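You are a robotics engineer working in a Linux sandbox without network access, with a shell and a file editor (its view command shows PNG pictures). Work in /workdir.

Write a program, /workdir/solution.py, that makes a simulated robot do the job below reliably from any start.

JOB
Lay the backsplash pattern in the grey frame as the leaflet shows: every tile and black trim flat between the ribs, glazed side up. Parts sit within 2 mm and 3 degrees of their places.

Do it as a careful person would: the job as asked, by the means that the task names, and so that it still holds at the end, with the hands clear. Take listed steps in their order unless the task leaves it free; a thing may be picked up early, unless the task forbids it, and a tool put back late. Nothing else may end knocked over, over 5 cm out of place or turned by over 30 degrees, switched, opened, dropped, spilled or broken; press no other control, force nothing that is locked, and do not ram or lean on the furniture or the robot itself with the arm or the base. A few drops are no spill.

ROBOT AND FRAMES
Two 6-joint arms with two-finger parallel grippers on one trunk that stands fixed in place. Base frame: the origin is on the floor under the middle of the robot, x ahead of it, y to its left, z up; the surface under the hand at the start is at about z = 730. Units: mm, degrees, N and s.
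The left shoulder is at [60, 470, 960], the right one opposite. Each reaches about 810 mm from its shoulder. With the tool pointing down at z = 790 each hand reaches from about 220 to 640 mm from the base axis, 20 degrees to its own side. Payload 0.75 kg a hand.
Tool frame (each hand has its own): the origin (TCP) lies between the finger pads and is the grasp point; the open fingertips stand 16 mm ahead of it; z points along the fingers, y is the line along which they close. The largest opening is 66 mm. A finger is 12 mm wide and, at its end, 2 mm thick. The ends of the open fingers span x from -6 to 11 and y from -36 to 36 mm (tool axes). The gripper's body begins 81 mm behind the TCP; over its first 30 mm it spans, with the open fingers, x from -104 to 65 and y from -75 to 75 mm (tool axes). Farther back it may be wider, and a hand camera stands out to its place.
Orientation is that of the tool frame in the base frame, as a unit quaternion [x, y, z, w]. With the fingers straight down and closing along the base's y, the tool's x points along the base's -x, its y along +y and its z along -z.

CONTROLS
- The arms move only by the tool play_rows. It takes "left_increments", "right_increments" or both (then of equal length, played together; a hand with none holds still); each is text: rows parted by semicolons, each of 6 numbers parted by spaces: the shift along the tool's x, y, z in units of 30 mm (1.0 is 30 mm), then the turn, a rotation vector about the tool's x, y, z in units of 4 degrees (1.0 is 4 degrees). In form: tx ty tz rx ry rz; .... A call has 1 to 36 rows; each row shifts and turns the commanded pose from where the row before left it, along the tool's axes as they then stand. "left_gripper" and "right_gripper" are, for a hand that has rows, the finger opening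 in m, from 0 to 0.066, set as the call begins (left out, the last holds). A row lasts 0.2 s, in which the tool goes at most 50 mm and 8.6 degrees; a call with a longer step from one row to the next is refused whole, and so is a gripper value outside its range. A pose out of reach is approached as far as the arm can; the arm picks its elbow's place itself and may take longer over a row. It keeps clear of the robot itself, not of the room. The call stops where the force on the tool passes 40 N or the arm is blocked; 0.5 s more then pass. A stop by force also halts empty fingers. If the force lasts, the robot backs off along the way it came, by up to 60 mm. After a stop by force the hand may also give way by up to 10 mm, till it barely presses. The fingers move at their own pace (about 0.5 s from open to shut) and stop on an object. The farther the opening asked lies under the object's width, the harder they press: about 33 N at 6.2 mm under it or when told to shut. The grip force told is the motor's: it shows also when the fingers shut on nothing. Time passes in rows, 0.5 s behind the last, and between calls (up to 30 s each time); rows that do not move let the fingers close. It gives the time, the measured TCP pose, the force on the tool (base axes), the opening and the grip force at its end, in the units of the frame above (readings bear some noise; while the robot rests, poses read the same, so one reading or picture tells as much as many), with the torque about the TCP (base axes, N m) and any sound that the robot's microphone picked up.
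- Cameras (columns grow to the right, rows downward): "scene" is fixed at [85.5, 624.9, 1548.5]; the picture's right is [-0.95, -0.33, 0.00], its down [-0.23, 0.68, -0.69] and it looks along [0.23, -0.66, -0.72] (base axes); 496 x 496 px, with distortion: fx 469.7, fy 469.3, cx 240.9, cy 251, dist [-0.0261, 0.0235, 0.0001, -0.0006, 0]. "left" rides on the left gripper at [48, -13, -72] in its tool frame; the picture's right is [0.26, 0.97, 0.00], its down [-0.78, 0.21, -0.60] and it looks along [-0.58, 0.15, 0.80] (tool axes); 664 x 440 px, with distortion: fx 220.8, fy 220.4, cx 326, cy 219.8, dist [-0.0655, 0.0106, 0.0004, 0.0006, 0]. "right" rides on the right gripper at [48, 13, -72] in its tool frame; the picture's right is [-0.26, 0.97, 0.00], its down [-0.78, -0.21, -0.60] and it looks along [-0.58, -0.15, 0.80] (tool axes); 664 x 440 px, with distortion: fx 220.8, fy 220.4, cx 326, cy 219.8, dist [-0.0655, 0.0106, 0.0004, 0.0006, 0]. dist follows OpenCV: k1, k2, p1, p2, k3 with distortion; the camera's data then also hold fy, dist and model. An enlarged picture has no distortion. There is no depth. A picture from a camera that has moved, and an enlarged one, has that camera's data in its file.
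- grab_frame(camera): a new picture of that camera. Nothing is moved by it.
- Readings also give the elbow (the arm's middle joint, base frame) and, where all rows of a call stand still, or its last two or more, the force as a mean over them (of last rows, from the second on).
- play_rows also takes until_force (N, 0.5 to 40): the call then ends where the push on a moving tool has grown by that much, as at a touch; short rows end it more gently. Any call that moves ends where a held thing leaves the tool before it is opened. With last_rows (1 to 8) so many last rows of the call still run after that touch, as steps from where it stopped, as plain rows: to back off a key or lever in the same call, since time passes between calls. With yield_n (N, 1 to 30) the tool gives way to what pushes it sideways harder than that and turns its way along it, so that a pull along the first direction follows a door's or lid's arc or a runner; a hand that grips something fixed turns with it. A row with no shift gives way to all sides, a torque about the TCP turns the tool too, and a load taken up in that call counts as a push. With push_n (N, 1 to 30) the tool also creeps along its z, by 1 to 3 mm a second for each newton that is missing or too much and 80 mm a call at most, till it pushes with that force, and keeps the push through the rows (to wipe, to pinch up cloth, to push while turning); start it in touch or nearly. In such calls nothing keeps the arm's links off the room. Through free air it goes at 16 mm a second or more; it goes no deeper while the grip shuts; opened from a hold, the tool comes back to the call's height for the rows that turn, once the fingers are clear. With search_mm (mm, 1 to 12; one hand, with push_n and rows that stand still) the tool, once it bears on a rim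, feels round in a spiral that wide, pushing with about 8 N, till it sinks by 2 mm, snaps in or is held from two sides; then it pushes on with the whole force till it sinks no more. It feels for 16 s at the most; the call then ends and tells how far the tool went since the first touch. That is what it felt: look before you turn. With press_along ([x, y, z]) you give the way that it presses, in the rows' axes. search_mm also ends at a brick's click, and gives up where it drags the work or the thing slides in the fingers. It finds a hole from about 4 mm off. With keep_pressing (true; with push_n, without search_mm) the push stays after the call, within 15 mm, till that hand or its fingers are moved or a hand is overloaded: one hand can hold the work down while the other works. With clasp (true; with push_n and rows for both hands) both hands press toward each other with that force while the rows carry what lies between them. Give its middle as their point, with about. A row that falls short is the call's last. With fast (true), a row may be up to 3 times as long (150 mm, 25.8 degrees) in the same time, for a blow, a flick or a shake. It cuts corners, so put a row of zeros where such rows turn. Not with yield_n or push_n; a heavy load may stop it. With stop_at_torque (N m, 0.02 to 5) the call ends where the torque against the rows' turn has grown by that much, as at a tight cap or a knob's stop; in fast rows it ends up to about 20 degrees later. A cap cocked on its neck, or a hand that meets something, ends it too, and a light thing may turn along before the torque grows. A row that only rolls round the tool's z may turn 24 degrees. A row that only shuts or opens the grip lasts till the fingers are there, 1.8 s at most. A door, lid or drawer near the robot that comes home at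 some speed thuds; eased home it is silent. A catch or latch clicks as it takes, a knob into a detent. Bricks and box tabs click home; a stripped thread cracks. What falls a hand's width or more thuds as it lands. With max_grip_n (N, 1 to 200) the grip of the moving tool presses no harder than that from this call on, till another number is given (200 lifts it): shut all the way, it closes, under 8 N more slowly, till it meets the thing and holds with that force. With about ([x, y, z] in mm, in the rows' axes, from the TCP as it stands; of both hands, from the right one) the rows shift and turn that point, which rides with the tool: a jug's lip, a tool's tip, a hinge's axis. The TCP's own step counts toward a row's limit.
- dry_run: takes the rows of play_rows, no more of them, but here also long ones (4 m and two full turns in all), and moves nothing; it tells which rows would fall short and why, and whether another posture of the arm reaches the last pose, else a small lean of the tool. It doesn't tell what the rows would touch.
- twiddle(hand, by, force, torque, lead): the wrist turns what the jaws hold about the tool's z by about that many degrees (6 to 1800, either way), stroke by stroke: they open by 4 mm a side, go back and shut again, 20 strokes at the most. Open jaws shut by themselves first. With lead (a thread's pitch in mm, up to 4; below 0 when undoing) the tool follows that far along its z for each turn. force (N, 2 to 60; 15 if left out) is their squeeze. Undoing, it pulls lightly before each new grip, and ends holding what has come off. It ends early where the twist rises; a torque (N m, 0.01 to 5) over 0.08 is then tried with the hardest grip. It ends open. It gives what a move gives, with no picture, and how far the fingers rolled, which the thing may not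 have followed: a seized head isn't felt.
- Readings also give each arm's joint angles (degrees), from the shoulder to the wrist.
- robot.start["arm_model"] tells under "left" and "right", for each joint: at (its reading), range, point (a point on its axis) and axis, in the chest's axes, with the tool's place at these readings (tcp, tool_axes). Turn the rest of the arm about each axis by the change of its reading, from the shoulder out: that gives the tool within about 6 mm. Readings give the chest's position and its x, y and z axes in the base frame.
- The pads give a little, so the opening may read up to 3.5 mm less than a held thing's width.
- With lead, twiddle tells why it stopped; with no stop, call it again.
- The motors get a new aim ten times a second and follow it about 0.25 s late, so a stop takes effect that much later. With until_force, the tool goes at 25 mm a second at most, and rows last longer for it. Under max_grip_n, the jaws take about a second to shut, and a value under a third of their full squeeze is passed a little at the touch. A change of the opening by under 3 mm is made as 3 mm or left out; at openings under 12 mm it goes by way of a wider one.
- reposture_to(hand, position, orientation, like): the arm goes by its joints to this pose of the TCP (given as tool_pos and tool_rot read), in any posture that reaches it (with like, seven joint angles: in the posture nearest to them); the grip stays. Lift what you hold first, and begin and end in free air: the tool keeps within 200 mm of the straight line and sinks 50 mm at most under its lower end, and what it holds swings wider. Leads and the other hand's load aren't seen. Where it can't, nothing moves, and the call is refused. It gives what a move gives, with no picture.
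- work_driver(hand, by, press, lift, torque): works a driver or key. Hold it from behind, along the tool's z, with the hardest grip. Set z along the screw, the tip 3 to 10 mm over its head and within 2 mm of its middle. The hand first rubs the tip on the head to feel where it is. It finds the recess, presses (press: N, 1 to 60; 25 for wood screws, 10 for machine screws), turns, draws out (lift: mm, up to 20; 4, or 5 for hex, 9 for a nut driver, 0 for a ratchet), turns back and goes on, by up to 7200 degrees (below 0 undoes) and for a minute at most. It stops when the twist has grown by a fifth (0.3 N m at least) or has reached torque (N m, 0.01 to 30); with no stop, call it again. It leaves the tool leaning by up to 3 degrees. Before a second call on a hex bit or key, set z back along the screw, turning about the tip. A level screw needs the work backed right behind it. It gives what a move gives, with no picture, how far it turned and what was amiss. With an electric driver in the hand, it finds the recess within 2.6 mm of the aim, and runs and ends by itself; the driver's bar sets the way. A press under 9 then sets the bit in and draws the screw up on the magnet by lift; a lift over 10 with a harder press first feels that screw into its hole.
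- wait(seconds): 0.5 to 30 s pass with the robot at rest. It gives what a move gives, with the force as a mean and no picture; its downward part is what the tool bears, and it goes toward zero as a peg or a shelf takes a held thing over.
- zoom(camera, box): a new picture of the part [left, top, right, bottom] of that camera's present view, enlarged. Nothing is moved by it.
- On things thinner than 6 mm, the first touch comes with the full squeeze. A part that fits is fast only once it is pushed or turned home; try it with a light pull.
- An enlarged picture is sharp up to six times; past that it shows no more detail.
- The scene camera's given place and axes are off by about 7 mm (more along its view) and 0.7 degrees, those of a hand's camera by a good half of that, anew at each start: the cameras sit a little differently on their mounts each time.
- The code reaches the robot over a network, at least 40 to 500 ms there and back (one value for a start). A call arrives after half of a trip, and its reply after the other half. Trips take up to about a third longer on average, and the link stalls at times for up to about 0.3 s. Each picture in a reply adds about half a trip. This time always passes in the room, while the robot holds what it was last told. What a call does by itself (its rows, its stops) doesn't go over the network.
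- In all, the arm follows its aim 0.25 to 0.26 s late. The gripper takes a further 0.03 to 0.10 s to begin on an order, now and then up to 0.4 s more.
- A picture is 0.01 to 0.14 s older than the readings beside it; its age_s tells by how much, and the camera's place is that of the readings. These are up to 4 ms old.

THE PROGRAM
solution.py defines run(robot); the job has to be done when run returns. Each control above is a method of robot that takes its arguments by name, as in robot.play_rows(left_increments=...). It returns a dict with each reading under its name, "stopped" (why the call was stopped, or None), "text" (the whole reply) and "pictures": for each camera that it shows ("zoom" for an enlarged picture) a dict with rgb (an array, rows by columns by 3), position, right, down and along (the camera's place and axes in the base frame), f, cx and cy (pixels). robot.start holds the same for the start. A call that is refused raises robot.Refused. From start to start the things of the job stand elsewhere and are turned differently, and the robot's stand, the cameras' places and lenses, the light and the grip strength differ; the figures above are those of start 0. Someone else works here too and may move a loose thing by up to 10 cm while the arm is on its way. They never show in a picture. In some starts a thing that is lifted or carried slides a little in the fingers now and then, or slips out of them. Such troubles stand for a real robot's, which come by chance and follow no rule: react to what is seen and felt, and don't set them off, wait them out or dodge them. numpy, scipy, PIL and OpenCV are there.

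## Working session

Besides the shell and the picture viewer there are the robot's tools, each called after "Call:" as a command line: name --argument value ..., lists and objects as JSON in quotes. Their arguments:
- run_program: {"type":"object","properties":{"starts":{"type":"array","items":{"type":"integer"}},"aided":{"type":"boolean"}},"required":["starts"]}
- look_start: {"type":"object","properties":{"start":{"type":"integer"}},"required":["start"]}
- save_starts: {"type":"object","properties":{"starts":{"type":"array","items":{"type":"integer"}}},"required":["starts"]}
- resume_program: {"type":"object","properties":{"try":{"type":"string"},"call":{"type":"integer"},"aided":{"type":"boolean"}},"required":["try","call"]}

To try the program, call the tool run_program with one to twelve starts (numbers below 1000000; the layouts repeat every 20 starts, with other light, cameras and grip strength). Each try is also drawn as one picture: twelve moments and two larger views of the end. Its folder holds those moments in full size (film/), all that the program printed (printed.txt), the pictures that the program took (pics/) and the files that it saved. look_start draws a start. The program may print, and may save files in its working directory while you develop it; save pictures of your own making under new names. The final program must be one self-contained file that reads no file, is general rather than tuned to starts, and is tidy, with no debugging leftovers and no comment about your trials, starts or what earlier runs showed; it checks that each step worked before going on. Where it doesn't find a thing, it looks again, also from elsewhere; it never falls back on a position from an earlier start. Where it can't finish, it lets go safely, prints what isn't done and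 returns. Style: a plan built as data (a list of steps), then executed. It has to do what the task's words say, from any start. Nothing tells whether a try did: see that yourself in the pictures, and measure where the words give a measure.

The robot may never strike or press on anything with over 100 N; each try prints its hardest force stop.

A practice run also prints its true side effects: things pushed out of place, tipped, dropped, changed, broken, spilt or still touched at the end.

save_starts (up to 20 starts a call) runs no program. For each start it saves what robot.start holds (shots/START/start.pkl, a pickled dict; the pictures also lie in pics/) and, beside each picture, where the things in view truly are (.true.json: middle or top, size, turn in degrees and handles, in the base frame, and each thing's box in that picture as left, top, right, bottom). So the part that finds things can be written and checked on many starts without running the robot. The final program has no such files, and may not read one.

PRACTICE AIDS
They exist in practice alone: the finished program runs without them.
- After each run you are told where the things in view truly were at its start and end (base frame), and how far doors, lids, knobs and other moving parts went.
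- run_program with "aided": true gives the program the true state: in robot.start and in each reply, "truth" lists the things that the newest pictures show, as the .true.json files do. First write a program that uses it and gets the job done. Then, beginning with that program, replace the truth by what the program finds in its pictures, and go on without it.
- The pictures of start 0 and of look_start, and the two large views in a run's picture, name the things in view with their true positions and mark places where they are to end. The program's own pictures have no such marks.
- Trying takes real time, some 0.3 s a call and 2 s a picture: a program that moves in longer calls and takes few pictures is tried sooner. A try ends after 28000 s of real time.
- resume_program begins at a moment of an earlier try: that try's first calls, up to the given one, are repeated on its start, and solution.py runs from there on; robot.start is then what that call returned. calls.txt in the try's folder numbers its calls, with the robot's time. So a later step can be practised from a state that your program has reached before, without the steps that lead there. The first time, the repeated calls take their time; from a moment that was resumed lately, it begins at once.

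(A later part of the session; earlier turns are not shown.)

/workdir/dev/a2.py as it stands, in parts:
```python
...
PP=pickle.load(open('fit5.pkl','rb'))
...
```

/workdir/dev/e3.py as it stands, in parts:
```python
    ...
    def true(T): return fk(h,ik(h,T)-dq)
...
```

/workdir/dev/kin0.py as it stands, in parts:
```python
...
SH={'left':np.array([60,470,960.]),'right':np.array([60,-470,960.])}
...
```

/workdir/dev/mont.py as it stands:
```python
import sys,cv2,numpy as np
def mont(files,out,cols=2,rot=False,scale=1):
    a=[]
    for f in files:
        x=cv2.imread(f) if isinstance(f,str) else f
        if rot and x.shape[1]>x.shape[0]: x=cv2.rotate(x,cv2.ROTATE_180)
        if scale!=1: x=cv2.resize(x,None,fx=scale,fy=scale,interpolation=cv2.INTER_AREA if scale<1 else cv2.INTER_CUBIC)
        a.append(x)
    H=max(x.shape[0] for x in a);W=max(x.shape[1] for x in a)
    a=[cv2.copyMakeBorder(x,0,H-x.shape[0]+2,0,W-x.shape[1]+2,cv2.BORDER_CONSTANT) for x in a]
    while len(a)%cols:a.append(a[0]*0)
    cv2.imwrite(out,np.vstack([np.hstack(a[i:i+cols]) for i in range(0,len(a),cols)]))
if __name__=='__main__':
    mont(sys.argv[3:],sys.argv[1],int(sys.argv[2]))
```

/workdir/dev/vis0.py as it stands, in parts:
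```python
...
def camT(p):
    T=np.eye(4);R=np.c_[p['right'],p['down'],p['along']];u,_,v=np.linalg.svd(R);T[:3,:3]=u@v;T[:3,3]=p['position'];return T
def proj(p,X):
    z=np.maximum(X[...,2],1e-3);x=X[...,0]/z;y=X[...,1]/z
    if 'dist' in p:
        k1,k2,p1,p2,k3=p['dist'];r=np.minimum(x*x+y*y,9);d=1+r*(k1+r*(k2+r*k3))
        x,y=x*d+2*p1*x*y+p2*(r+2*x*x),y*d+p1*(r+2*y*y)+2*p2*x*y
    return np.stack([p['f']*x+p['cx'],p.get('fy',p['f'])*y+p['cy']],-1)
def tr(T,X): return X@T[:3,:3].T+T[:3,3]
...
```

View /workdir/v/a.png

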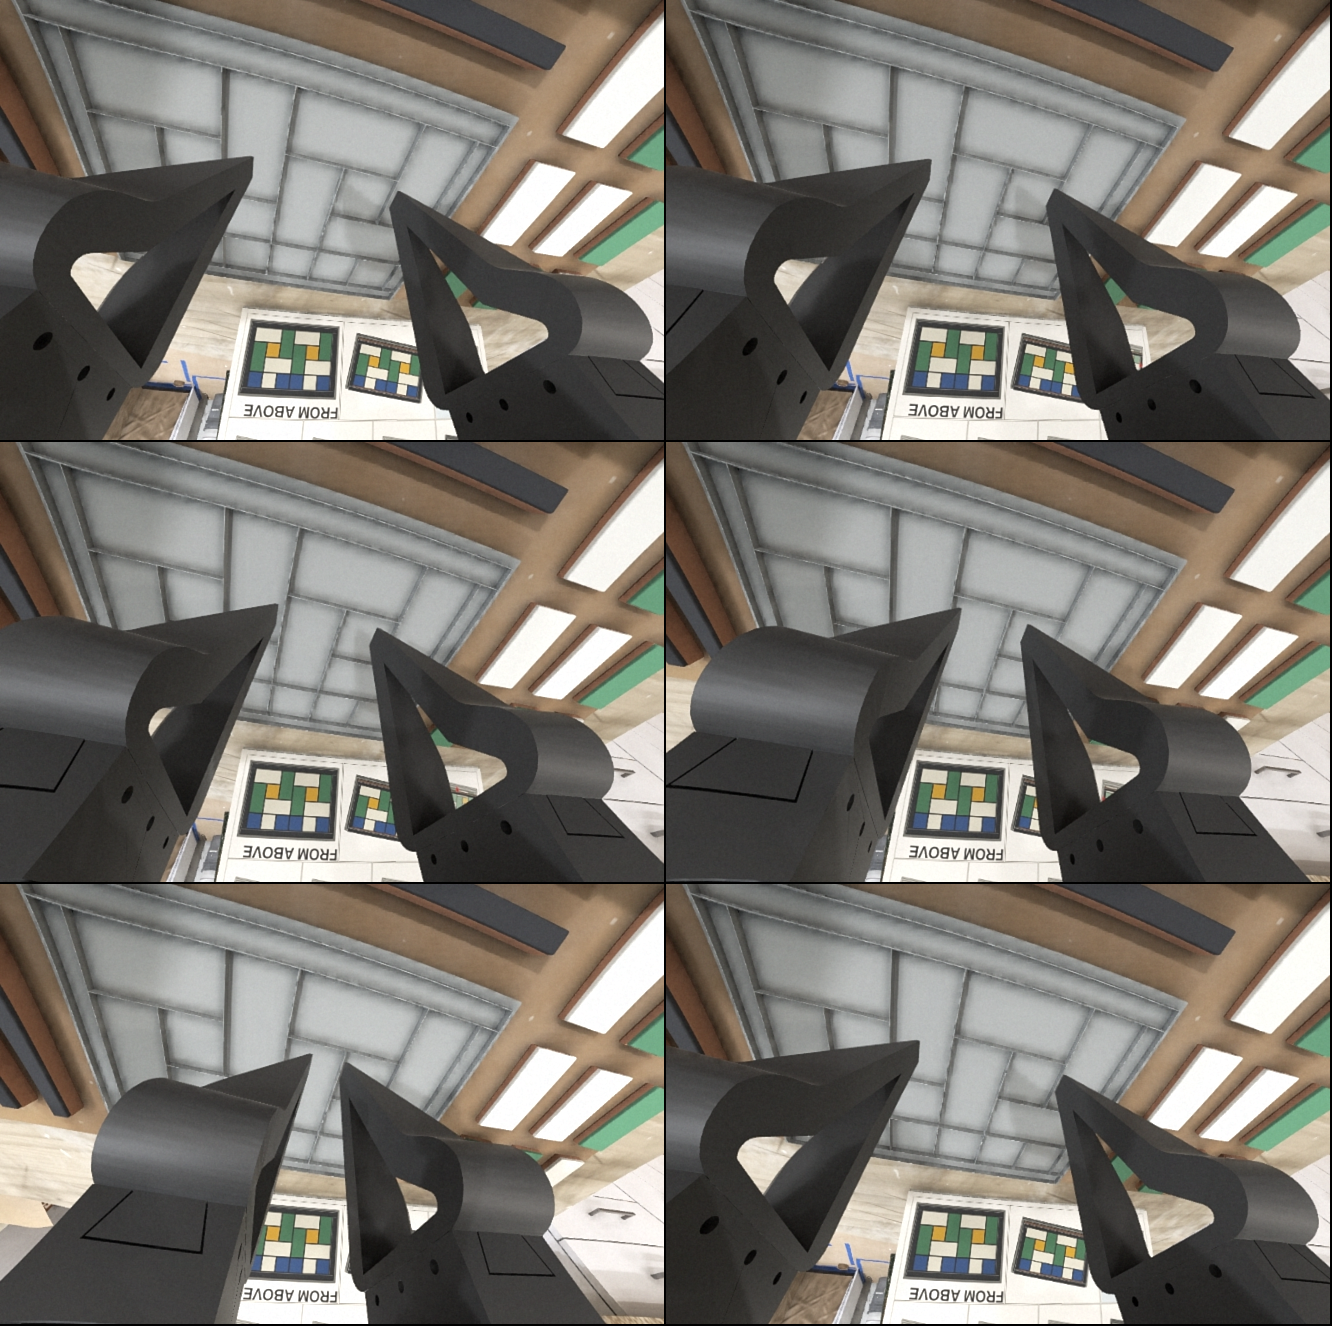

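```bash
cd /workdir/dev; cat > c1.py <<'E'
from a2 import *
import json
cells=np.array([[72-48*r,120-48*c,0] for r in range(4) for c in range(6)],float)
for p in [p for p in PP if not p['zoom']][::6]:
    uv=proj(p,tr(p['C'],cells)).astype(int);ok=(uv>0).all(1)&(uv<[664,440]).all(1);c=p['rgb'][uv[ok,1],uv[ok,0]];c=c[c.max(1)>90]
    print(p['cam'],np.median(c,0),np.percentile(c[:,1],[10,90]),p['rgb'].mean().round())
A=[]
for s in range(20):
  for h in SH:
    im=cv2.imread(f'../shots/{s}/pics/000_{h}.png')[...,::-1].astype(float);T=json.load(open(f'../shots/{s}/pics/000_{h}.true.json'))['things']
    def col(b,k):
        cx,cy=(b[0]+b[2])/2,(b[1]+b[3])/2;w,hh=(b[2]-b[0])*k,(b[3]-b[1])*k
        r=im[max(0,int(cy-hh)):max(0,int(cy+hh+1)),max(0,int(cx-w)):max(0,int(cx+w+1))].reshape(-1,3);n=len(r);r=r[r.max(1)>80]
        return np.median(r,0) if len(r)>max(8,n*(.9 if k<.2 else .1)) else None
    F=[t for t in T if 'frame' in t['name'] and 'box' in t]
    if not F: continue
    g=col(F[0]['box'],.22)
    if g is None: continue
    print(s,h,g)
    for t in T:
        if 'tile' in t['name'] and 'box' in t:
            c=col(t['box'],.06)
            if c is not None: A.append(np.r_[np.log((c+5)/(g+5)),s])
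A=np.array(A);im=np.full((700,1400,3),128,np.uint8)
for a in A:
    u=(a[0]-a[2]);v=a[1]-(a[0]+a[2])/2;l=a[:3].mean();c=tuple(np.clip(np.exp(a[2::-1])*150,0,255).tolist())
    cv2.circle(im,(int(300+u*200),int(500-v*700)),3,c,-1);cv2.circle(im,(int(1000+u*200),int(350-l*400)),3,c,-1)
for k in(-1,-.5,0,.5,1,1.5):
    for x in(300,1000): cv2.line(im,(int(x+k*200),0),(int(x+k*200),700),(0,0,0))
for k in(0,.2,.4):cv2.line(im,(0,int(500-k*700)),(690,int(500-k*700)),(0,0,0))
for k in(-.4,-.2,0,.2,.4):cv2.line(im,(700,int(350-k*400)),(1400,int(350-k*400)),(0,0,0))
cv2.imwrite('../v/a.png',im)
E
python3 c1.py
```

```text
left [187.  190.5 189. ] [162.2 194. ] 121.0
left [178.5 181.5 180.5] [150.5 186. ] 115.0
left [185.5 187.5 187.5] [156. 193.] 135.0
left [186.  188.5 188. ] [164.5 194. ] 132.0
left [190. 192. 192.] [158.2 198.4] 134.0
left [165. 169. 169.] [139.2 173.8] 124.0
left [164. 165. 165.] [138.6 171. ] 112.0
left [183. 185. 184.] [161.6 190.2] 126.0
left [180. 182. 181.] [152.  184.7] 129.0
left [176.  178.5 178.5] [149.4 184. ] 117.0
right [146. 147. 152.] [131.7 153.2] 91.0
right [142.  142.5 146. ] [134.8 153.6] 95.0
right [157.  157.5 161. ] [145.7 173.5] 106.0
right [145.  145.5 149.5] [133.7 157.2] 97.0
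right [160. 163. 168.] [143.8 184. ] 107.0
right [148.5 149.5 151.5] [140.  162.1] 100.0
right [144. 145. 149.] [133.7 158.1] 95.0
right [138.  137.5 140.5] [131.  156.3] 87.0
right [137.  137.  139.5] [128.3 159. ] 91.0
0 left [135. 133. 123.]
0 right [130. 125. 113.]
1 left [146. 142. 134.]
1 right [139. 135. 125.]
2 left [116. 112. 106.]
2 right [122. 115. 105.]
3 left [157. 159. 156.]
3 right [124. 125. 127.]
4 left [146. 144. 136.]
4 right [110. 106. 101.]
5 left [147. 142. 137.]
5 right [150. 151. 143.]
6 left [124. 123. 113.]
6 right [148. 148. 144.]
7 left [156. 131. 113.]
7 right [146. 145. 137.]
8 left [142. 133. 120.]
8 right [156. 150. 138.]
9 left [123. 116. 103.]
9 right [115. 113. 103.]
10 left [151. 148. 141.]
10 right [140. 140. 132.]
11 left [136. 133. 121.]
11 right [127. 122. 109.]
12 left [127. 128. 113.]
12 right [123. 119. 104.]
13 left [149. 145. 129.]
13 right [123. 121. 108.]
14 left [129. 129. 127.]
14 right [105. 107. 104.]
15 left [142. 137. 130.]
15 right [148. 143. 137.]
16 left [138. 136. 138.]
16 right [115. 109. 106.]
17 left [130. 124. 112.]
17 right [125. 116. 103.]
18 left [137. 133. 124.]
18 right [120. 117. 110.]
19 left [153. 144. 131.]
19 right [146. 141. 131.]
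```

View /workdir/v/a.png

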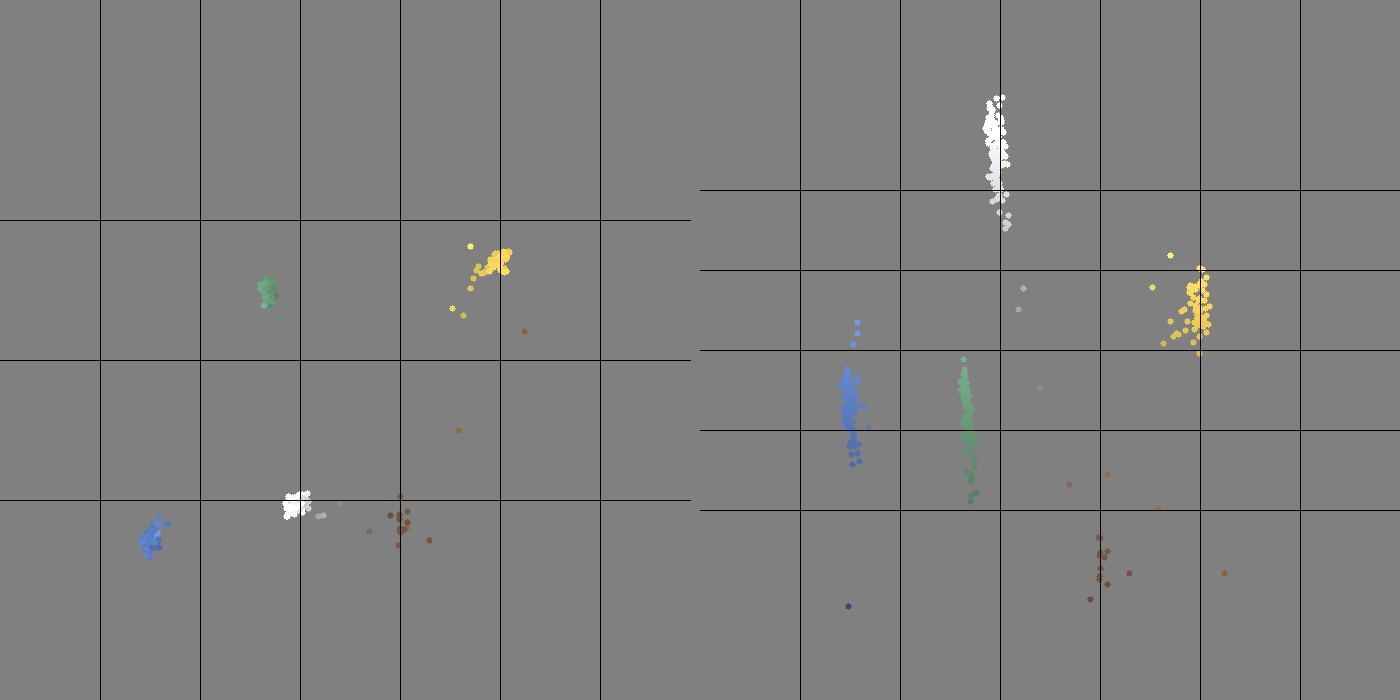

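```bash
mkdir -p /workdir/dev/src; cd /workdir/dev/src
cat > 00_head.py <<'E'
"""Lays the leaflet's backsplash pattern in the grey frame, with two arms and their hand cameras.

Units are mm and degrees. Poses are 4 x 4 matrices, in the base frame unless their name says otherwise.
"""
import itertools
from dataclasses import dataclass, field

import cv2
import numpy as np
from numpy.linalg import inv, norm
from scipy.ndimage import gaussian_filter1d
from scipy.spatial.transform import Rotation

E
cat > 10_geom.py <<'E'

# ---------------------------------------------------------------- geometry

def motion(x=0.0, y=0.0, z=0.0, rx=0.0, ry=0.0, rz=0.0):
    """The pose with this shift and this rotation vector."""
    pose = np.eye(4)
    pose[:3, :3] = cv2.Rodrigues(np.radians([rx, ry, rz]))[0]
    pose[:3, 3] = x, y, z
    return pose


def twist(pose):
    """The shift and the rotation vector of a pose."""
    return np.r_[pose[:3, 3], Rotation.from_matrix(pose[:3, :3]).as_rotvec(degrees=True)]


def apply(pose, points):
    return np.asarray(points, float) @ pose[:3, :3].T + pose[:3, 3]


def shifted(pose, shift):
    result = pose.copy()
    result[:3, 3] += shift
    return result


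def raised(pose, height):
    return shifted(pose, (0, 0, height))


def wrap(angle, period=360):
    return (angle + period / 2) % period - period / 2


def heading(pose):
    return np.degrees(np.arctan2(pose[1, 0], pose[0, 0]))


def tilt(pose):
    return np.degrees(np.arccos(min(1.0, abs(pose[2, 2]))))


def spread(*deviations):
    """A covariance with these standard deviations."""
    return np.diag(np.square(np.array(deviations, float)))


def box_corners(xs, ys, zs):
    return np.array(list(itertools.product(xs, ys, zs)), float)


def sample_lines(lines, step, margin):
    """Evenly spaced points on line segments, and the segments' directions there."""
    points, directions = [], []
    for start, end in np.array(lines, float):
        length = norm(end - start)
        along = (end - start) / length
        for distance in np.linspace(margin, length - margin, max(2, int((length - 2 * margin) / step) + 1)):
            points.append(start + along * distance)
            directions.append(along)
    return np.array(points), np.array(directions)


def rectangle(length, width, z=0.0):
    """The sides of a centred rectangle, anticlockwise from above."""
    corners = [(sx * length / 2, sy * width / 2, z) for sx, sy in ((1, -1), (1, 1), (-1, 1), (-1, -1))]
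    return list(zip(corners, corners[1:] + corners[:1]))

E
cat > 20_arm.py <<'E'

# ---------------------------------------------------------------- the arms

SIDES = {"left": 1, "right": -1}
ELBOW_OFFSET, UPPER_ARM, FOREARM, HAND = 59.55, 300.0, 300.0, 199.7
DOWN = np.diag([-1.0, 1.0, -1.0, 1.0])
FULL_OPENING = 66.0
# How far the command leads each joint (friction and sag), turning backward and forward.
JOINT_LEAD = np.array([[-0.15, -1.6, -0.3, -0.1, -0.5, -0.35], [0.15, 0.35, 0.5, 0.4, 0.1, 0.35]])


def shoulder(side):
    return np.array([60.0, 470.0 * SIDES[side], 960.0])


def forward(side, joints):
    """The tool's pose at these joint angles."""
    waist, lift, elbow, roll, bend, spin = joints
    return (motion(*shoulder(side), rz=waist) @ motion(ry=lift) @ motion(ELBOW_OFFSET, 0, UPPER_ARM, ry=elbow)
            @ motion(z=FOREARM, rz=roll) @ motion(ry=bend) @ motion(rz=spin) @ motion(z=HAND))


def inverse(side, pose):
    """The joint angles for a tool pose; out of reach they give a stretched arm."""
    wrist = pose[:3, 3] - HAND * pose[:3, 2] - shoulder(side)
    upper, crank = np.hypot(ELBOW_OFFSET, UPPER_ARM), np.arctan2(ELBOW_OFFSET, UPPER_ARM)
    fold = np.arccos(np.clip((wrist @ wrist - upper ** 2 - FOREARM ** 2) / (2 * upper * FOREARM), -1, 1))
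    lift = (np.arctan2(norm(wrist[:2]), wrist[2]) - crank
            - np.arctan2(FOREARM * np.sin(fold), upper + FOREARM * np.cos(fold)))
    waist, lift, elbow = np.degrees([np.arctan2(wrist[1], wrist[0]), lift, crank + fold])
    rest = (motion(rz=waist) @ motion(ry=lift + elbow))[:3, :3].T @ pose[:3, :3]
    return np.r_[waist, lift, elbow, np.degrees([np.arctan2(rest[1, 2], rest[0, 2]), np.arccos(min(1.0, rest[2, 2])),
                                                 np.arctan2(rest[2, 1], -rest[2, 0])])]


def tool_pose(position, yaw=0.0, lean=0.0):
    """The tool pointing down, turned by yaw, with the wrist leaning toward the camera's side."""
    return motion(*position, rz=yaw) @ DOWN @ motion(ry=-lean)


def reading(reply, side):
    pose = motion(*reply[side + "_tool_pos"])
    pose[:3, :3] = Rotation.from_quat(reply[side + "_tool_rot"]).as_matrix()
    return pose


class Arm:
    """One arm. It takes true poses and allows for the joints' offsets, sag and friction."""

    def __init__(self, robot, side):
        self.robot, self.side = robot, side
        self.offsets = np.zeros(6)
        self.mount_error = np.zeros(6)
        self.grey = None
        self.leads = JOINT_LEAD.copy()
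        self.turning = np.zeros(6, int)
        self.command = reading(robot.start, side)
        self.read(robot.start)

    def read(self, reply):
        self.joints = inverse(self.side, reading(reply, self.side))
        self.opening = reply[self.side + "_opening"]

    @property
    def pose(self):
        return forward(self.side, self.joints + self.offsets)

    @property
    def lead(self):
        return inverse(self.side, self.command) - self.joints

    def joints_for(self, pose):
        return inverse(self.side, pose) - self.offsets

    def reaches(self, pose, margin=0.0):
        _, lift, elbow, roll, bend, spin = self.joints_for(pose)
        return (lift < 69 - margin and 16 + margin < elbow < 165 and abs(roll) < 100
                and 12 < bend < 122 - margin and abs(spin) < 165)

    def line(self, start, goal, step):
        """Poses on a straight line; the hand turns the way that keeps its wrist off the stop."""
        def chart(pose):
            axis = np.cross(pose[:3, 2], (0, 0, 1))
            lean = axis / max(norm(axis), 1e-9) * tilt(pose)
            bearing = inverse(self.side, pose)[0]
            yaw = heading(motion(0, 0, 0, *-lean) @ pose @ DOWN)
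            return np.r_[pose[:3, 3], lean[:2], bearing + wrap(yaw - bearing)]

        first, last = chart(start), chart(goal)
        count = int(max(norm((last - first)[:3]) / step, norm((last - first)[3:]) / 6.5)) + 1
        return [motion(*point[:5]) @ motion(rz=point[5]) @ DOWN for point in np.linspace(first, last, count + 1)[1:]]

    def play(self, commands, opening=None, **options):
        """Sends the command through these poses (as the motors read them); returns why it stopped, if it did."""
        rows = []
        for command in commands:
            whole = twist(inv(self.command) @ command)
            count = int(max(norm(whole[:3]) / 48, norm(whole[3:]) / 8.4)) + 1
            for left in range(count, 0, -1):
                step = twist(inv(self.command) @ command) / left
                self.command = self.command @ motion(*step)
                rows.append(" ".join(f"{value:.5f}" for value in step / (30, 30, 30, 4, 4, 4)))
        if opening is not None:
            options[self.side + "_gripper"] = float(np.clip(opening, 0, FULL_OPENING)) / 1000
        for first in range(0, len(rows), 36):
            options[self.side + "_increments"] = ";".join(rows[first:first + 36])
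            reply = self.robot.play_rows(**options)
            self.read(reply)
            if reply["stopped"]:
                self.command = forward(self.side, self.joints + self.leads.mean(0))
                return reply["stopped"]
        return None

    def move(self, *waypoints, step=32.0, free=True, **options):
        """Moves through true poses. In free air it also learns how far each joint trails."""
        start, joints, lead, commands = self.pose, self.joints, self.lead, []
        for goal in waypoints:
            for pose in self.line(start, goal, step):
                change = self.joints_for(pose) - joints
                moving = np.abs(change) > 0.03
                self.turning = np.where(moving, change > 0, self.turning)
                lead = np.where(moving, self.leads[self.turning, range(6)], lead)
                joints = np.where(moving, joints + change, joints)
                commands.append(forward(self.side, joints + lead))
            start = goal
        moved = np.abs(joints - self.joints) > 0.03
        stopped = self.play(commands, **options)
        if free and not stopped:
            known = self.leads[self.turning, range(6)]
            self.leads[self.turning, range(6)] += 0.6 * moved * np.clip(self.lead - known, -1, 1)
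        return stopped

    def settle(self, goal, tolerance, tries=4, **options):
        """Moves until the fingertips are within the tolerance (level, vertical, angle) of the goal."""
        for _ in range(tries):
            if self.is_at(goal, tolerance):
                return True
            self.move(goal, **options)
        return self.is_at(goal, tolerance)

    def is_at(self, goal, tolerance):
        miss = apply(goal, TIP) - apply(self.pose, TIP)
        angle = norm(twist(inv(self.pose) @ goal)[3:])
        return bool(np.all(np.array([norm(miss[:2]), abs(miss[2]), angle]) <= tolerance))

    def grip(self, opening, **options):
        return self.play([self.command], opening, **options)

E
cat > 30_view.py <<'E'

# ---------------------------------------------------------------- pictures

# A finger, in the tool frame, with y counted from its pad: the tip's corners and the edges that start there.
TIP_NEAR, TIP_OUTER, TIP_FAR = np.array([[7.79, 0, 17.39], [7.67, 1.58, 17.78], [-2.06, -0.15, 17.04]])
EDGE_OUTER, EDGE_FAR = np.array([[0.195, 0.442, -1], [-0.368, 0.102, -1]])
TIP = np.array([2.9, 0.0, 17.3])
FINGER_BULK = [
    np.array([TIP_NEAR, TIP_OUTER, TIP_FAR, TIP_OUTER + 66 * EDGE_OUTER, TIP_FAR + 75 * EDGE_FAR, (20, 5, -49)]),
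    np.array([(x, y, z) for x, z in ((18, -42), (25, -46), (28, -53), (30, -80), (-33, -80), (-30, -52))
              for y in (3, 27)] + [(30, 45, -80), (-33, 45, -80)], float)]


def camera_mount(side):
    """The hand camera's nominal pose in the tool frame."""
    sign = SIDES[side]
    along, right = np.array([-0.5767, 0.1525 * sign, 0.8026]), np.array([0.2556 * sign, 0.9668, 0.0])
    return axes_pose((48.3, -12.8 * sign, -72.2), right, np.cross(along, right), along)


def axes_pose(position, *axes):
    pose = motion(*position)
    pose[:3, :3] = Rotation.from_matrix(np.transpose(axes)).as_matrix()
    return pose


def on_finger(points, sign, opening):
    return (np.asarray(points) + (0, opening / 2, 0)) * (1, sign, 1)


class View:
    """A hand camera's picture, freed of distortion, with the arm's state at that moment."""

    def __init__(self, arm, picture):
        self.arm, self.opening = arm, arm.opening
        given = axes_pose(picture["position"], picture["right"], picture["down"], picture["along"])
        self.joints = inverse(arm.side, given @ inv(camera_mount(arm.side)))
        self.focal, self.centre = picture["f"], np.array([picture["cx"], picture["cy"]])
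        rgb = picture["rgb"].astype(np.float32)
        self.outside = np.ones(rgb.shape[:2], np.uint8)
        self.outside[3:-3, 3:-3] = 0
        if "dist" in picture:
            lens = np.array([[self.focal, 0, self.centre[0]], [0, picture["fy"], self.centre[1]], [0, 0, 1]])
            self.centre = self.centre + 30
            ideal = np.array([[self.focal, 0, self.centre[0]], [0, self.focal, self.centre[1]], [0, 0, 1]])
            maps = cv2.initUndistortRectifyMap(lens, np.array(picture["dist"]), None, ideal,
                                               (rgb.shape[1] + 60, rgb.shape[0] + 60), cv2.CV_32FC1)
            rgb = cv2.remap(rgb, *maps, cv2.INTER_CUBIC, borderMode=cv2.BORDER_REPLICATE).clip(0, 255)
            self.outside = cv2.remap(self.outside, *maps, cv2.INTER_NEAREST, borderValue=1)
        self.rgb = rgb
        self.shades = np.log(rgb + 5)
        self.light = self.shades.mean(2)

    @property
    def from_tool(self):
        return inv(camera_mount(self.arm.side) @ motion(*self.arm.mount_error))

    @property
    def from_base(self):
        return self.from_tool @ inv(forward(self.arm.side, self.joints + self.arm.offsets))

    def project(self, points):
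        return points[..., :2] / np.maximum(points[..., 2:], 1.0) * self.focal + self.centre

    def at(self, image, pixels):
        rows = np.clip(pixels[..., 1] + 0.5, 0, image.shape[0] - 1).astype(int)
        return image[rows, np.clip(pixels[..., 0] + 0.5, 0, image.shape[1] - 1).astype(int)]

    def covered(self, solids=(), margin=2):
        """The pixels that show the fingers or one of these convex solids (corners in the camera's frame)."""
        fingers = [apply(self.from_tool, on_finger(bulk, sign, self.opening))
                   for bulk in FINGER_BULK for sign in (1, -1)]
        mask = np.zeros_like(self.outside)
        for corners in fingers + list(solids):
            front, back = corners[corners[:, 2] > 5], corners[corners[:, 2] <= 5]
            cuts = [a + (b - a) * (a[2] - 5) / (a[2] - b[2]) for a in front for b in back]
            if len(front):
                outline = cv2.convexHull(np.round(self.project(np.array([*front, *cuts]))).astype(np.int32))
                cv2.fillConvexPoly(mask, outline, 1)
        return (cv2.dilate(mask, np.ones((2 * margin + 1,) * 2, np.uint8)) | self.outside) > 0

    def profiles(self, image, pixels, normals, reach):
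        """The image along each normal, in half pixels, averaged a little along the edge."""
        across = np.arange(-2 * reach, 2 * reach + 1)[:, None, None] / 2
        along = np.array([-1.5, 0, 1.5])[:, None]
        grid = pixels[:, None, None] + across * normals[:, None, None] + along * (normals[:, None, None, ::-1] * (-1, 1))
        grid = grid.astype(np.float32).reshape(len(pixels), -1, 2)
        values = cv2.remap(image, grid, None, cv2.INTER_CUBIC, borderMode=cv2.BORDER_REPLICATE)
        return values.reshape(len(pixels), -1, 3, *image.shape[2:]).mean(2)


@dataclass
class Edges:
    """Points on a model's edges, and how such an edge shows in a picture."""
    points: np.ndarray
    directions: np.ndarray
    image: np.ndarray
    response: callable
    hidden: np.ndarray

    def find(self, view, pose, reach):
        """The visible points' count, and for those found: the points, their pixels and the edges' normals."""
        seen = apply(pose, self.points)
        pixels = view.project(seen)
        tangents = view.project(apply(pose, self.points + 0.1 * self.directions)) - pixels
        normals = tangents[:, ::-1] * (-1, 1) / (norm(tangents, axis=1)[:, None] + 1e-12)
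        visible = (seen[:, 2] > 15) & (norm(seen, axis=1) < 2.3 * view.focal) & ~view.at(self.hidden, pixels)
        points, pixels, normals = self.points[visible], pixels[visible], normals[visible]
        if not len(points):
            return 0, points, pixels, normals
        strength = self.response(view.profiles(self.image, pixels, normals, reach + 3))[:, 6:-6]
        best = np.clip(strength.argmax(1), 1, strength.shape[1] - 2)
        before, peak, after = (strength[np.arange(len(best)), best + k] for k in (-1, 0, 1))
        offset = (best + 0.5 * (before - after) / np.minimum(before - 2 * peak + after, -1e-9)) / 2 - reach
        found = (peak > 1) & (peak >= before) & (peak >= after)
        return len(points), points[found], (pixels + offset[:, None] * normals)[found], normals[found]


def ridge_response(profiles):
    return -gaussian_filter1d(profiles - profiles.mean(1, keepdims=True), 1.6, axis=1, order=2) * 170


def falling_response(level):
    """The response to a drop by about this much, going outward."""
    return lambda profiles: -gaussian_filter1d(profiles, 1.6, axis=1, order=1) * 6 / level


@dataclass
class Fit:
    """A model's pose in the camera's frame, what the picture tells about it, and how many edge points agree."""
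    pose: np.ndarray
    information: np.ndarray
    agreeing: int
    visible: int

    @property
    def support(self):
        return self.agreeing / max(self.visible, 1)


def fit_edges(view, pose, prior, edge_sets, reaches, expected=None):
    """Adjusts a model's pose to its edges. The prior is a covariance about the expected pose, in the model's frame."""
    expected = pose if expected is None else expected
    stiffness = inv(prior)
    for reach in reaches:
        counts, *marks = zip(*(edges.find(view, pose, reach) for edges in edge_sets))
        points, pixels, normals = map(np.vstack, marks)
        for _ in range(4):
            seen = apply(pose, points)
            misses = ((view.project(seen) - pixels) * normals).sum(1)
            slopes = np.c_[normals, -(normals * seen[:, :2]).sum(1) / seen[:, 2]] * (view.focal / seen[:, 2:])
            slopes = slopes @ pose[:3, :3]
            jacobian = np.c_[slopes, np.radians(np.cross(points, slopes))]
            weighted = jacobian.T * (2 / (1 + (6 * misses / reach) ** 2))
            information = weighted @ jacobian
            pull = weighted @ misses + stiffness @ twist(inv(expected) @ pose)
            pose = pose @ motion(*-np.linalg.solve(information + stiffness, pull))
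    return Fit(pose, information, int((np.abs(misses) < 0.3 * reaches[-1]).sum()), sum(counts))


def search(view, pose, prior, stages, seed=0, count=1500):
    """Random search, ever narrower, for the pose that puts each stage's weighted points on its image's high values."""
    random, root, best = np.random.default_rng(seed), np.linalg.cholesky(prior), np.zeros((1, 6))
    for width, terms in stages:
        trials = best[random.integers(len(best), size=count)] + random.normal(size=(count, 6)) @ root.T * width
        turns = Rotation.from_rotvec(trials[:, 3:], degrees=True).as_matrix()
        scores = 0
        for image, points, weights in terms:
            placed = points @ turns.transpose(0, 2, 1) + trials[:, None, :3]
            scores = scores + (view.at(image, view.project(apply(pose, placed))) * weights).sum(1)
        best = trials[np.argsort(-scores)[:20]]
    return pose @ motion(*best[0])


def blurred(image, sigma):
    return cv2.GaussianBlur(image.astype(np.float32), (0, 0), sigma)


def locate_fingers(view):
    """The tool frame as the camera truly sees it, from the outlines of the dark fingers."""
    outline = [TIP_OUTER + 28 * EDGE_OUTER, TIP_OUTER, TIP_NEAR, TIP_FAR, TIP_FAR + 30 * EDGE_FAR]
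    lines = []
    for sign in (1, -1):
        corners = on_finger(outline, sign, view.opening)[::sign]
        lines += zip(corners, corners[1:])
    points, directions = sample_lines(lines, 1.0, 0.6)
    outward = np.cross(directions, apply(inv(view.from_tool), np.zeros(3)) - points)
    outward /= norm(outward, axis=1)[:, None]
    dark = -np.tanh(3 * (view.light - np.log(90.0))) * (1 - view.outside)
    pairs, weights = np.vstack([points - outward, points + outward])[::3], np.repeat([1, -1], len(points))[::3]
    scale = view.focal / 220
    stages = [(width, [(blurred(dark, blur * scale), pairs, weights)]) for width, blur in ((1, 3), (0.4, 2), (0.15, 1))]
    prior = spread(4, 4, 4, 0.4, 0.4, 0.4)
    nominal = inv(camera_mount(view.arm.side))
    edges = Edges(points, directions, -view.rgb.mean(2), falling_response(20), view.outside > 0)
    return fit_edges(view, search(view, nominal, prior, stages), prior, [edges], (6, 4, 3, 3), nominal)

E
cd ..; cat > core.py <<'E'
import glob,os,pickle,json,sys,time
_d=os.path.dirname(os.path.abspath(__file__))
for _f in sorted(glob.glob(_d+'/src/[0-9]*.py')): exec(compile(open(_f).read(),_f,'exec'))
from mont import mont
np.set_printoptions(precision=2,suppress=True,linewidth=200)
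class FakeRobot:
    def __init__(s,start): s.start=start
def bgr(v,k=1): return cv2.resize(v.rgb[...,::-1].astype(np.uint8),None,fx=k,fy=k,interpolation=cv2.INTER_CUBIC)
def dots(v,im,X,col=(0,0,255),k=1):
    for u in v.project(X[X[:,2]>10]):
        if abs(u).max()<5000: cv2.circle(im,tuple((((u+.5)*k-.5)*16).astype(int)),10,col,-1,cv2.LINE_AA,4)
    return im
def outl(im,m,col=(0,255,0)):
    cv2.drawContours(im,cv2.findContours(m.astype(np.uint8),cv2.RETR_LIST,cv2.CHAIN_APPROX_NONE)[0],-1,col,1);return im
def shot(s): return pickle.load(open(f'/workdir/shots/{s}/start.pkl','rb'))
E
cat > t1.py <<'E'
from core import *
PP=pickle.load(open('fit5.pkl','rb'));ims=[]
for i in (0,1,4,8,9,73,74,81):
    p=PP[i];a=Arm(FakeRobot(p['r']),p['cam']);v=View(a,p);t=time.time();f=locate_fingers(v)
    a.mount_error=twist(inv(camera_mount(a.side))@inv(f.pose));print(i,p['cam'],p['zoom'],a.opening,a.mount_error,f.agreeing,f.visible,round(time.time()-t,2))
    if not p['zoom']: ims.append(outl(bgr(v),v.covered()))
for s in range(20):
    S=shot(s)
    for h in SIDES:
        a=Arm(FakeRobot(S),h);v=View(a,S['pictures'][h]);f=locate_fingers(v);a.mount_error=twist(inv(camera_mount(a.side))@inv(f.pose));print(s,h,a.mount_error,f.agreeing,f.visible)
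        if s==0 and h=='left': ims.append(outl(bgr(v),v.covered()))
mont(ims,'../v/a.png')
E
python3 t1.py
```

```text
0 left False 66.0 [ 0.16  0.87  0.28 -0.01  0.2   0.57] 144 144 0.09
1 left True 66.0 [-0.2   0.83  0.19  0.03  0.31  0.53] 117 120 0.08
4 left False 45.0 [0.1  0.89 0.38 0.03 0.24 0.55] 144 144 0.07
8 left False 14.9 [0.34 0.34 2.71 0.05 0.12 0.48] 135 144 0.07
9 left True 14.9 [-0.47  0.64  1.45  0.11  0.51  0.39] 140 144 0.08
73 right False 66.0 [-0.36  0.69  0.8   0.17 -0.23 -0.04] 142 144 0.07
74 right True 66.0 [-0.36  0.64  0.64  0.19 -0.3  -0.02] 118 119 0.08
81 right False 14.9 [-0.76  0.24  2.49  0.16 -0.03  0.02] 141 144 0.07
0 left [-2.39  2.36 -6.99  0.02  0.35  0.08] 144 144
0 right [ 1.68 -1.98  4.23  0.22 -0.16  0.22] 144 144
1 left [-0.38 -2.51 -1.78 -0.06  0.19 -0.17] 140 144
1 right [-3.22  0.96 -0.42  0.33 -0.05 -0.27] 144 144
2 left [ 1.98 -0.28 -0.32  0.04  0.33 -0.02] 140 144
2 right [-3.49  2.58 -0.54  0.09 -0.11 -0.16] 144 144
3 left [0.15 0.95 0.25 0.02 0.2  0.58] 143 144
3 right [-0.38  0.65  0.85  0.16 -0.22 -0.02] 144 144
4 left [ 1.89 -3.25 -5.29  0.02  0.01 -0.44] 142 144
4 right [ 2.97 -0.19  2.23  0.24 -0.32 -0.13] 144 144
5 left [ 1.33  1.27 -2.97  0.23  0.18 -0.13] 139 144
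5 right [ 2.61  0.83  0.95 -0.23  0.13 -0.2 ] 142 144
6 left [0.34 3.79 4.51 0.02 0.04 0.22] 132 144
6 right [ 1.67 -2.23 -4.85 -0.05 -0.17 -0.45] 143 144
7 left [ 2.97  2.34 -0.17 -0.05  0.06  0.7 ] 144 144
7 right [-4.68  3.4   3.96  0.04 -0.34  0.24] 141 144
8 left [-2.69  1.67  0.62  0.21  0.44  0.38] 139 144
8 right [ 0.81 -1.83  2.54  0.07 -0.2   0.06] 143 144
9 left [-2.04  0.67  3.85 -0.07  0.24  0.07] 144 144
9 right [ 3.16 -3.15  5.19 -0.11 -0.1  -0.06] 143 144
10 left [-2.73  2.99  2.89  0.05 -0.02  0.14] 140 144
10 right [-1.32  0.05  7.79  0.05 -0.27  0.1 ] 139 144
11 left [ 1.16 -0.08 -3.46  0.02  0.32  0.33] 143 144
11 right [ 0.55  1.28  1.62  0.2  -0.34  0.24] 140 144
12 left [ 3.54 -2.05 -5.33  0.04  0.05  0.07] 144 144
12 right [-0.07 -2.3  -4.68  0.12 -0.15  0.35] 141 144
13 left [-0.65 -1.17  1.24  0.63  0.02 -0.02] 136 144
13 right [-0.4   0.68  8.23  0.12 -0.08  0.15] 143 144
14 left [-3.05 -1.02 11.22 -0.11  0.22 -0.02] 142 144
14 right [ 2.31 -1.22 11.67  0.05 -0.37  0.28] 142 144
15 left [-0.47 -1.73  1.15  0.02  0.01 -0.13] 135 144
15 right [-2.93 -0.93  0.71  0.25 -0.07  0.22] 142 144
16 left [-4.96 -2.56 -1.54 -0.07  0.31  0.13] 143 144
16 right [-1.24  2.5   3.03 -0.11 -0.04 -0.16] 141 144
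17 left [ 3.6   1.06  7.73 -0.08  0.26 -0.03] 134 144
17 right [ 3.61 -4.63  3.08 -0.02 -0.43  0.19] 143 144
18 left [-0.75 -3.24  4.36  0.23  0.47  0.01] 141 144
18 right [ 1.65 -0.91  1.86  0.11 -0.22  0.04] 141 144
19 left [-0.75 -2.17  5.02 -0.07  0.17  0.06] 143 144
19 right [-1.19  3.44 -4.31  0.18 -0.18  0.05] 126 144
```

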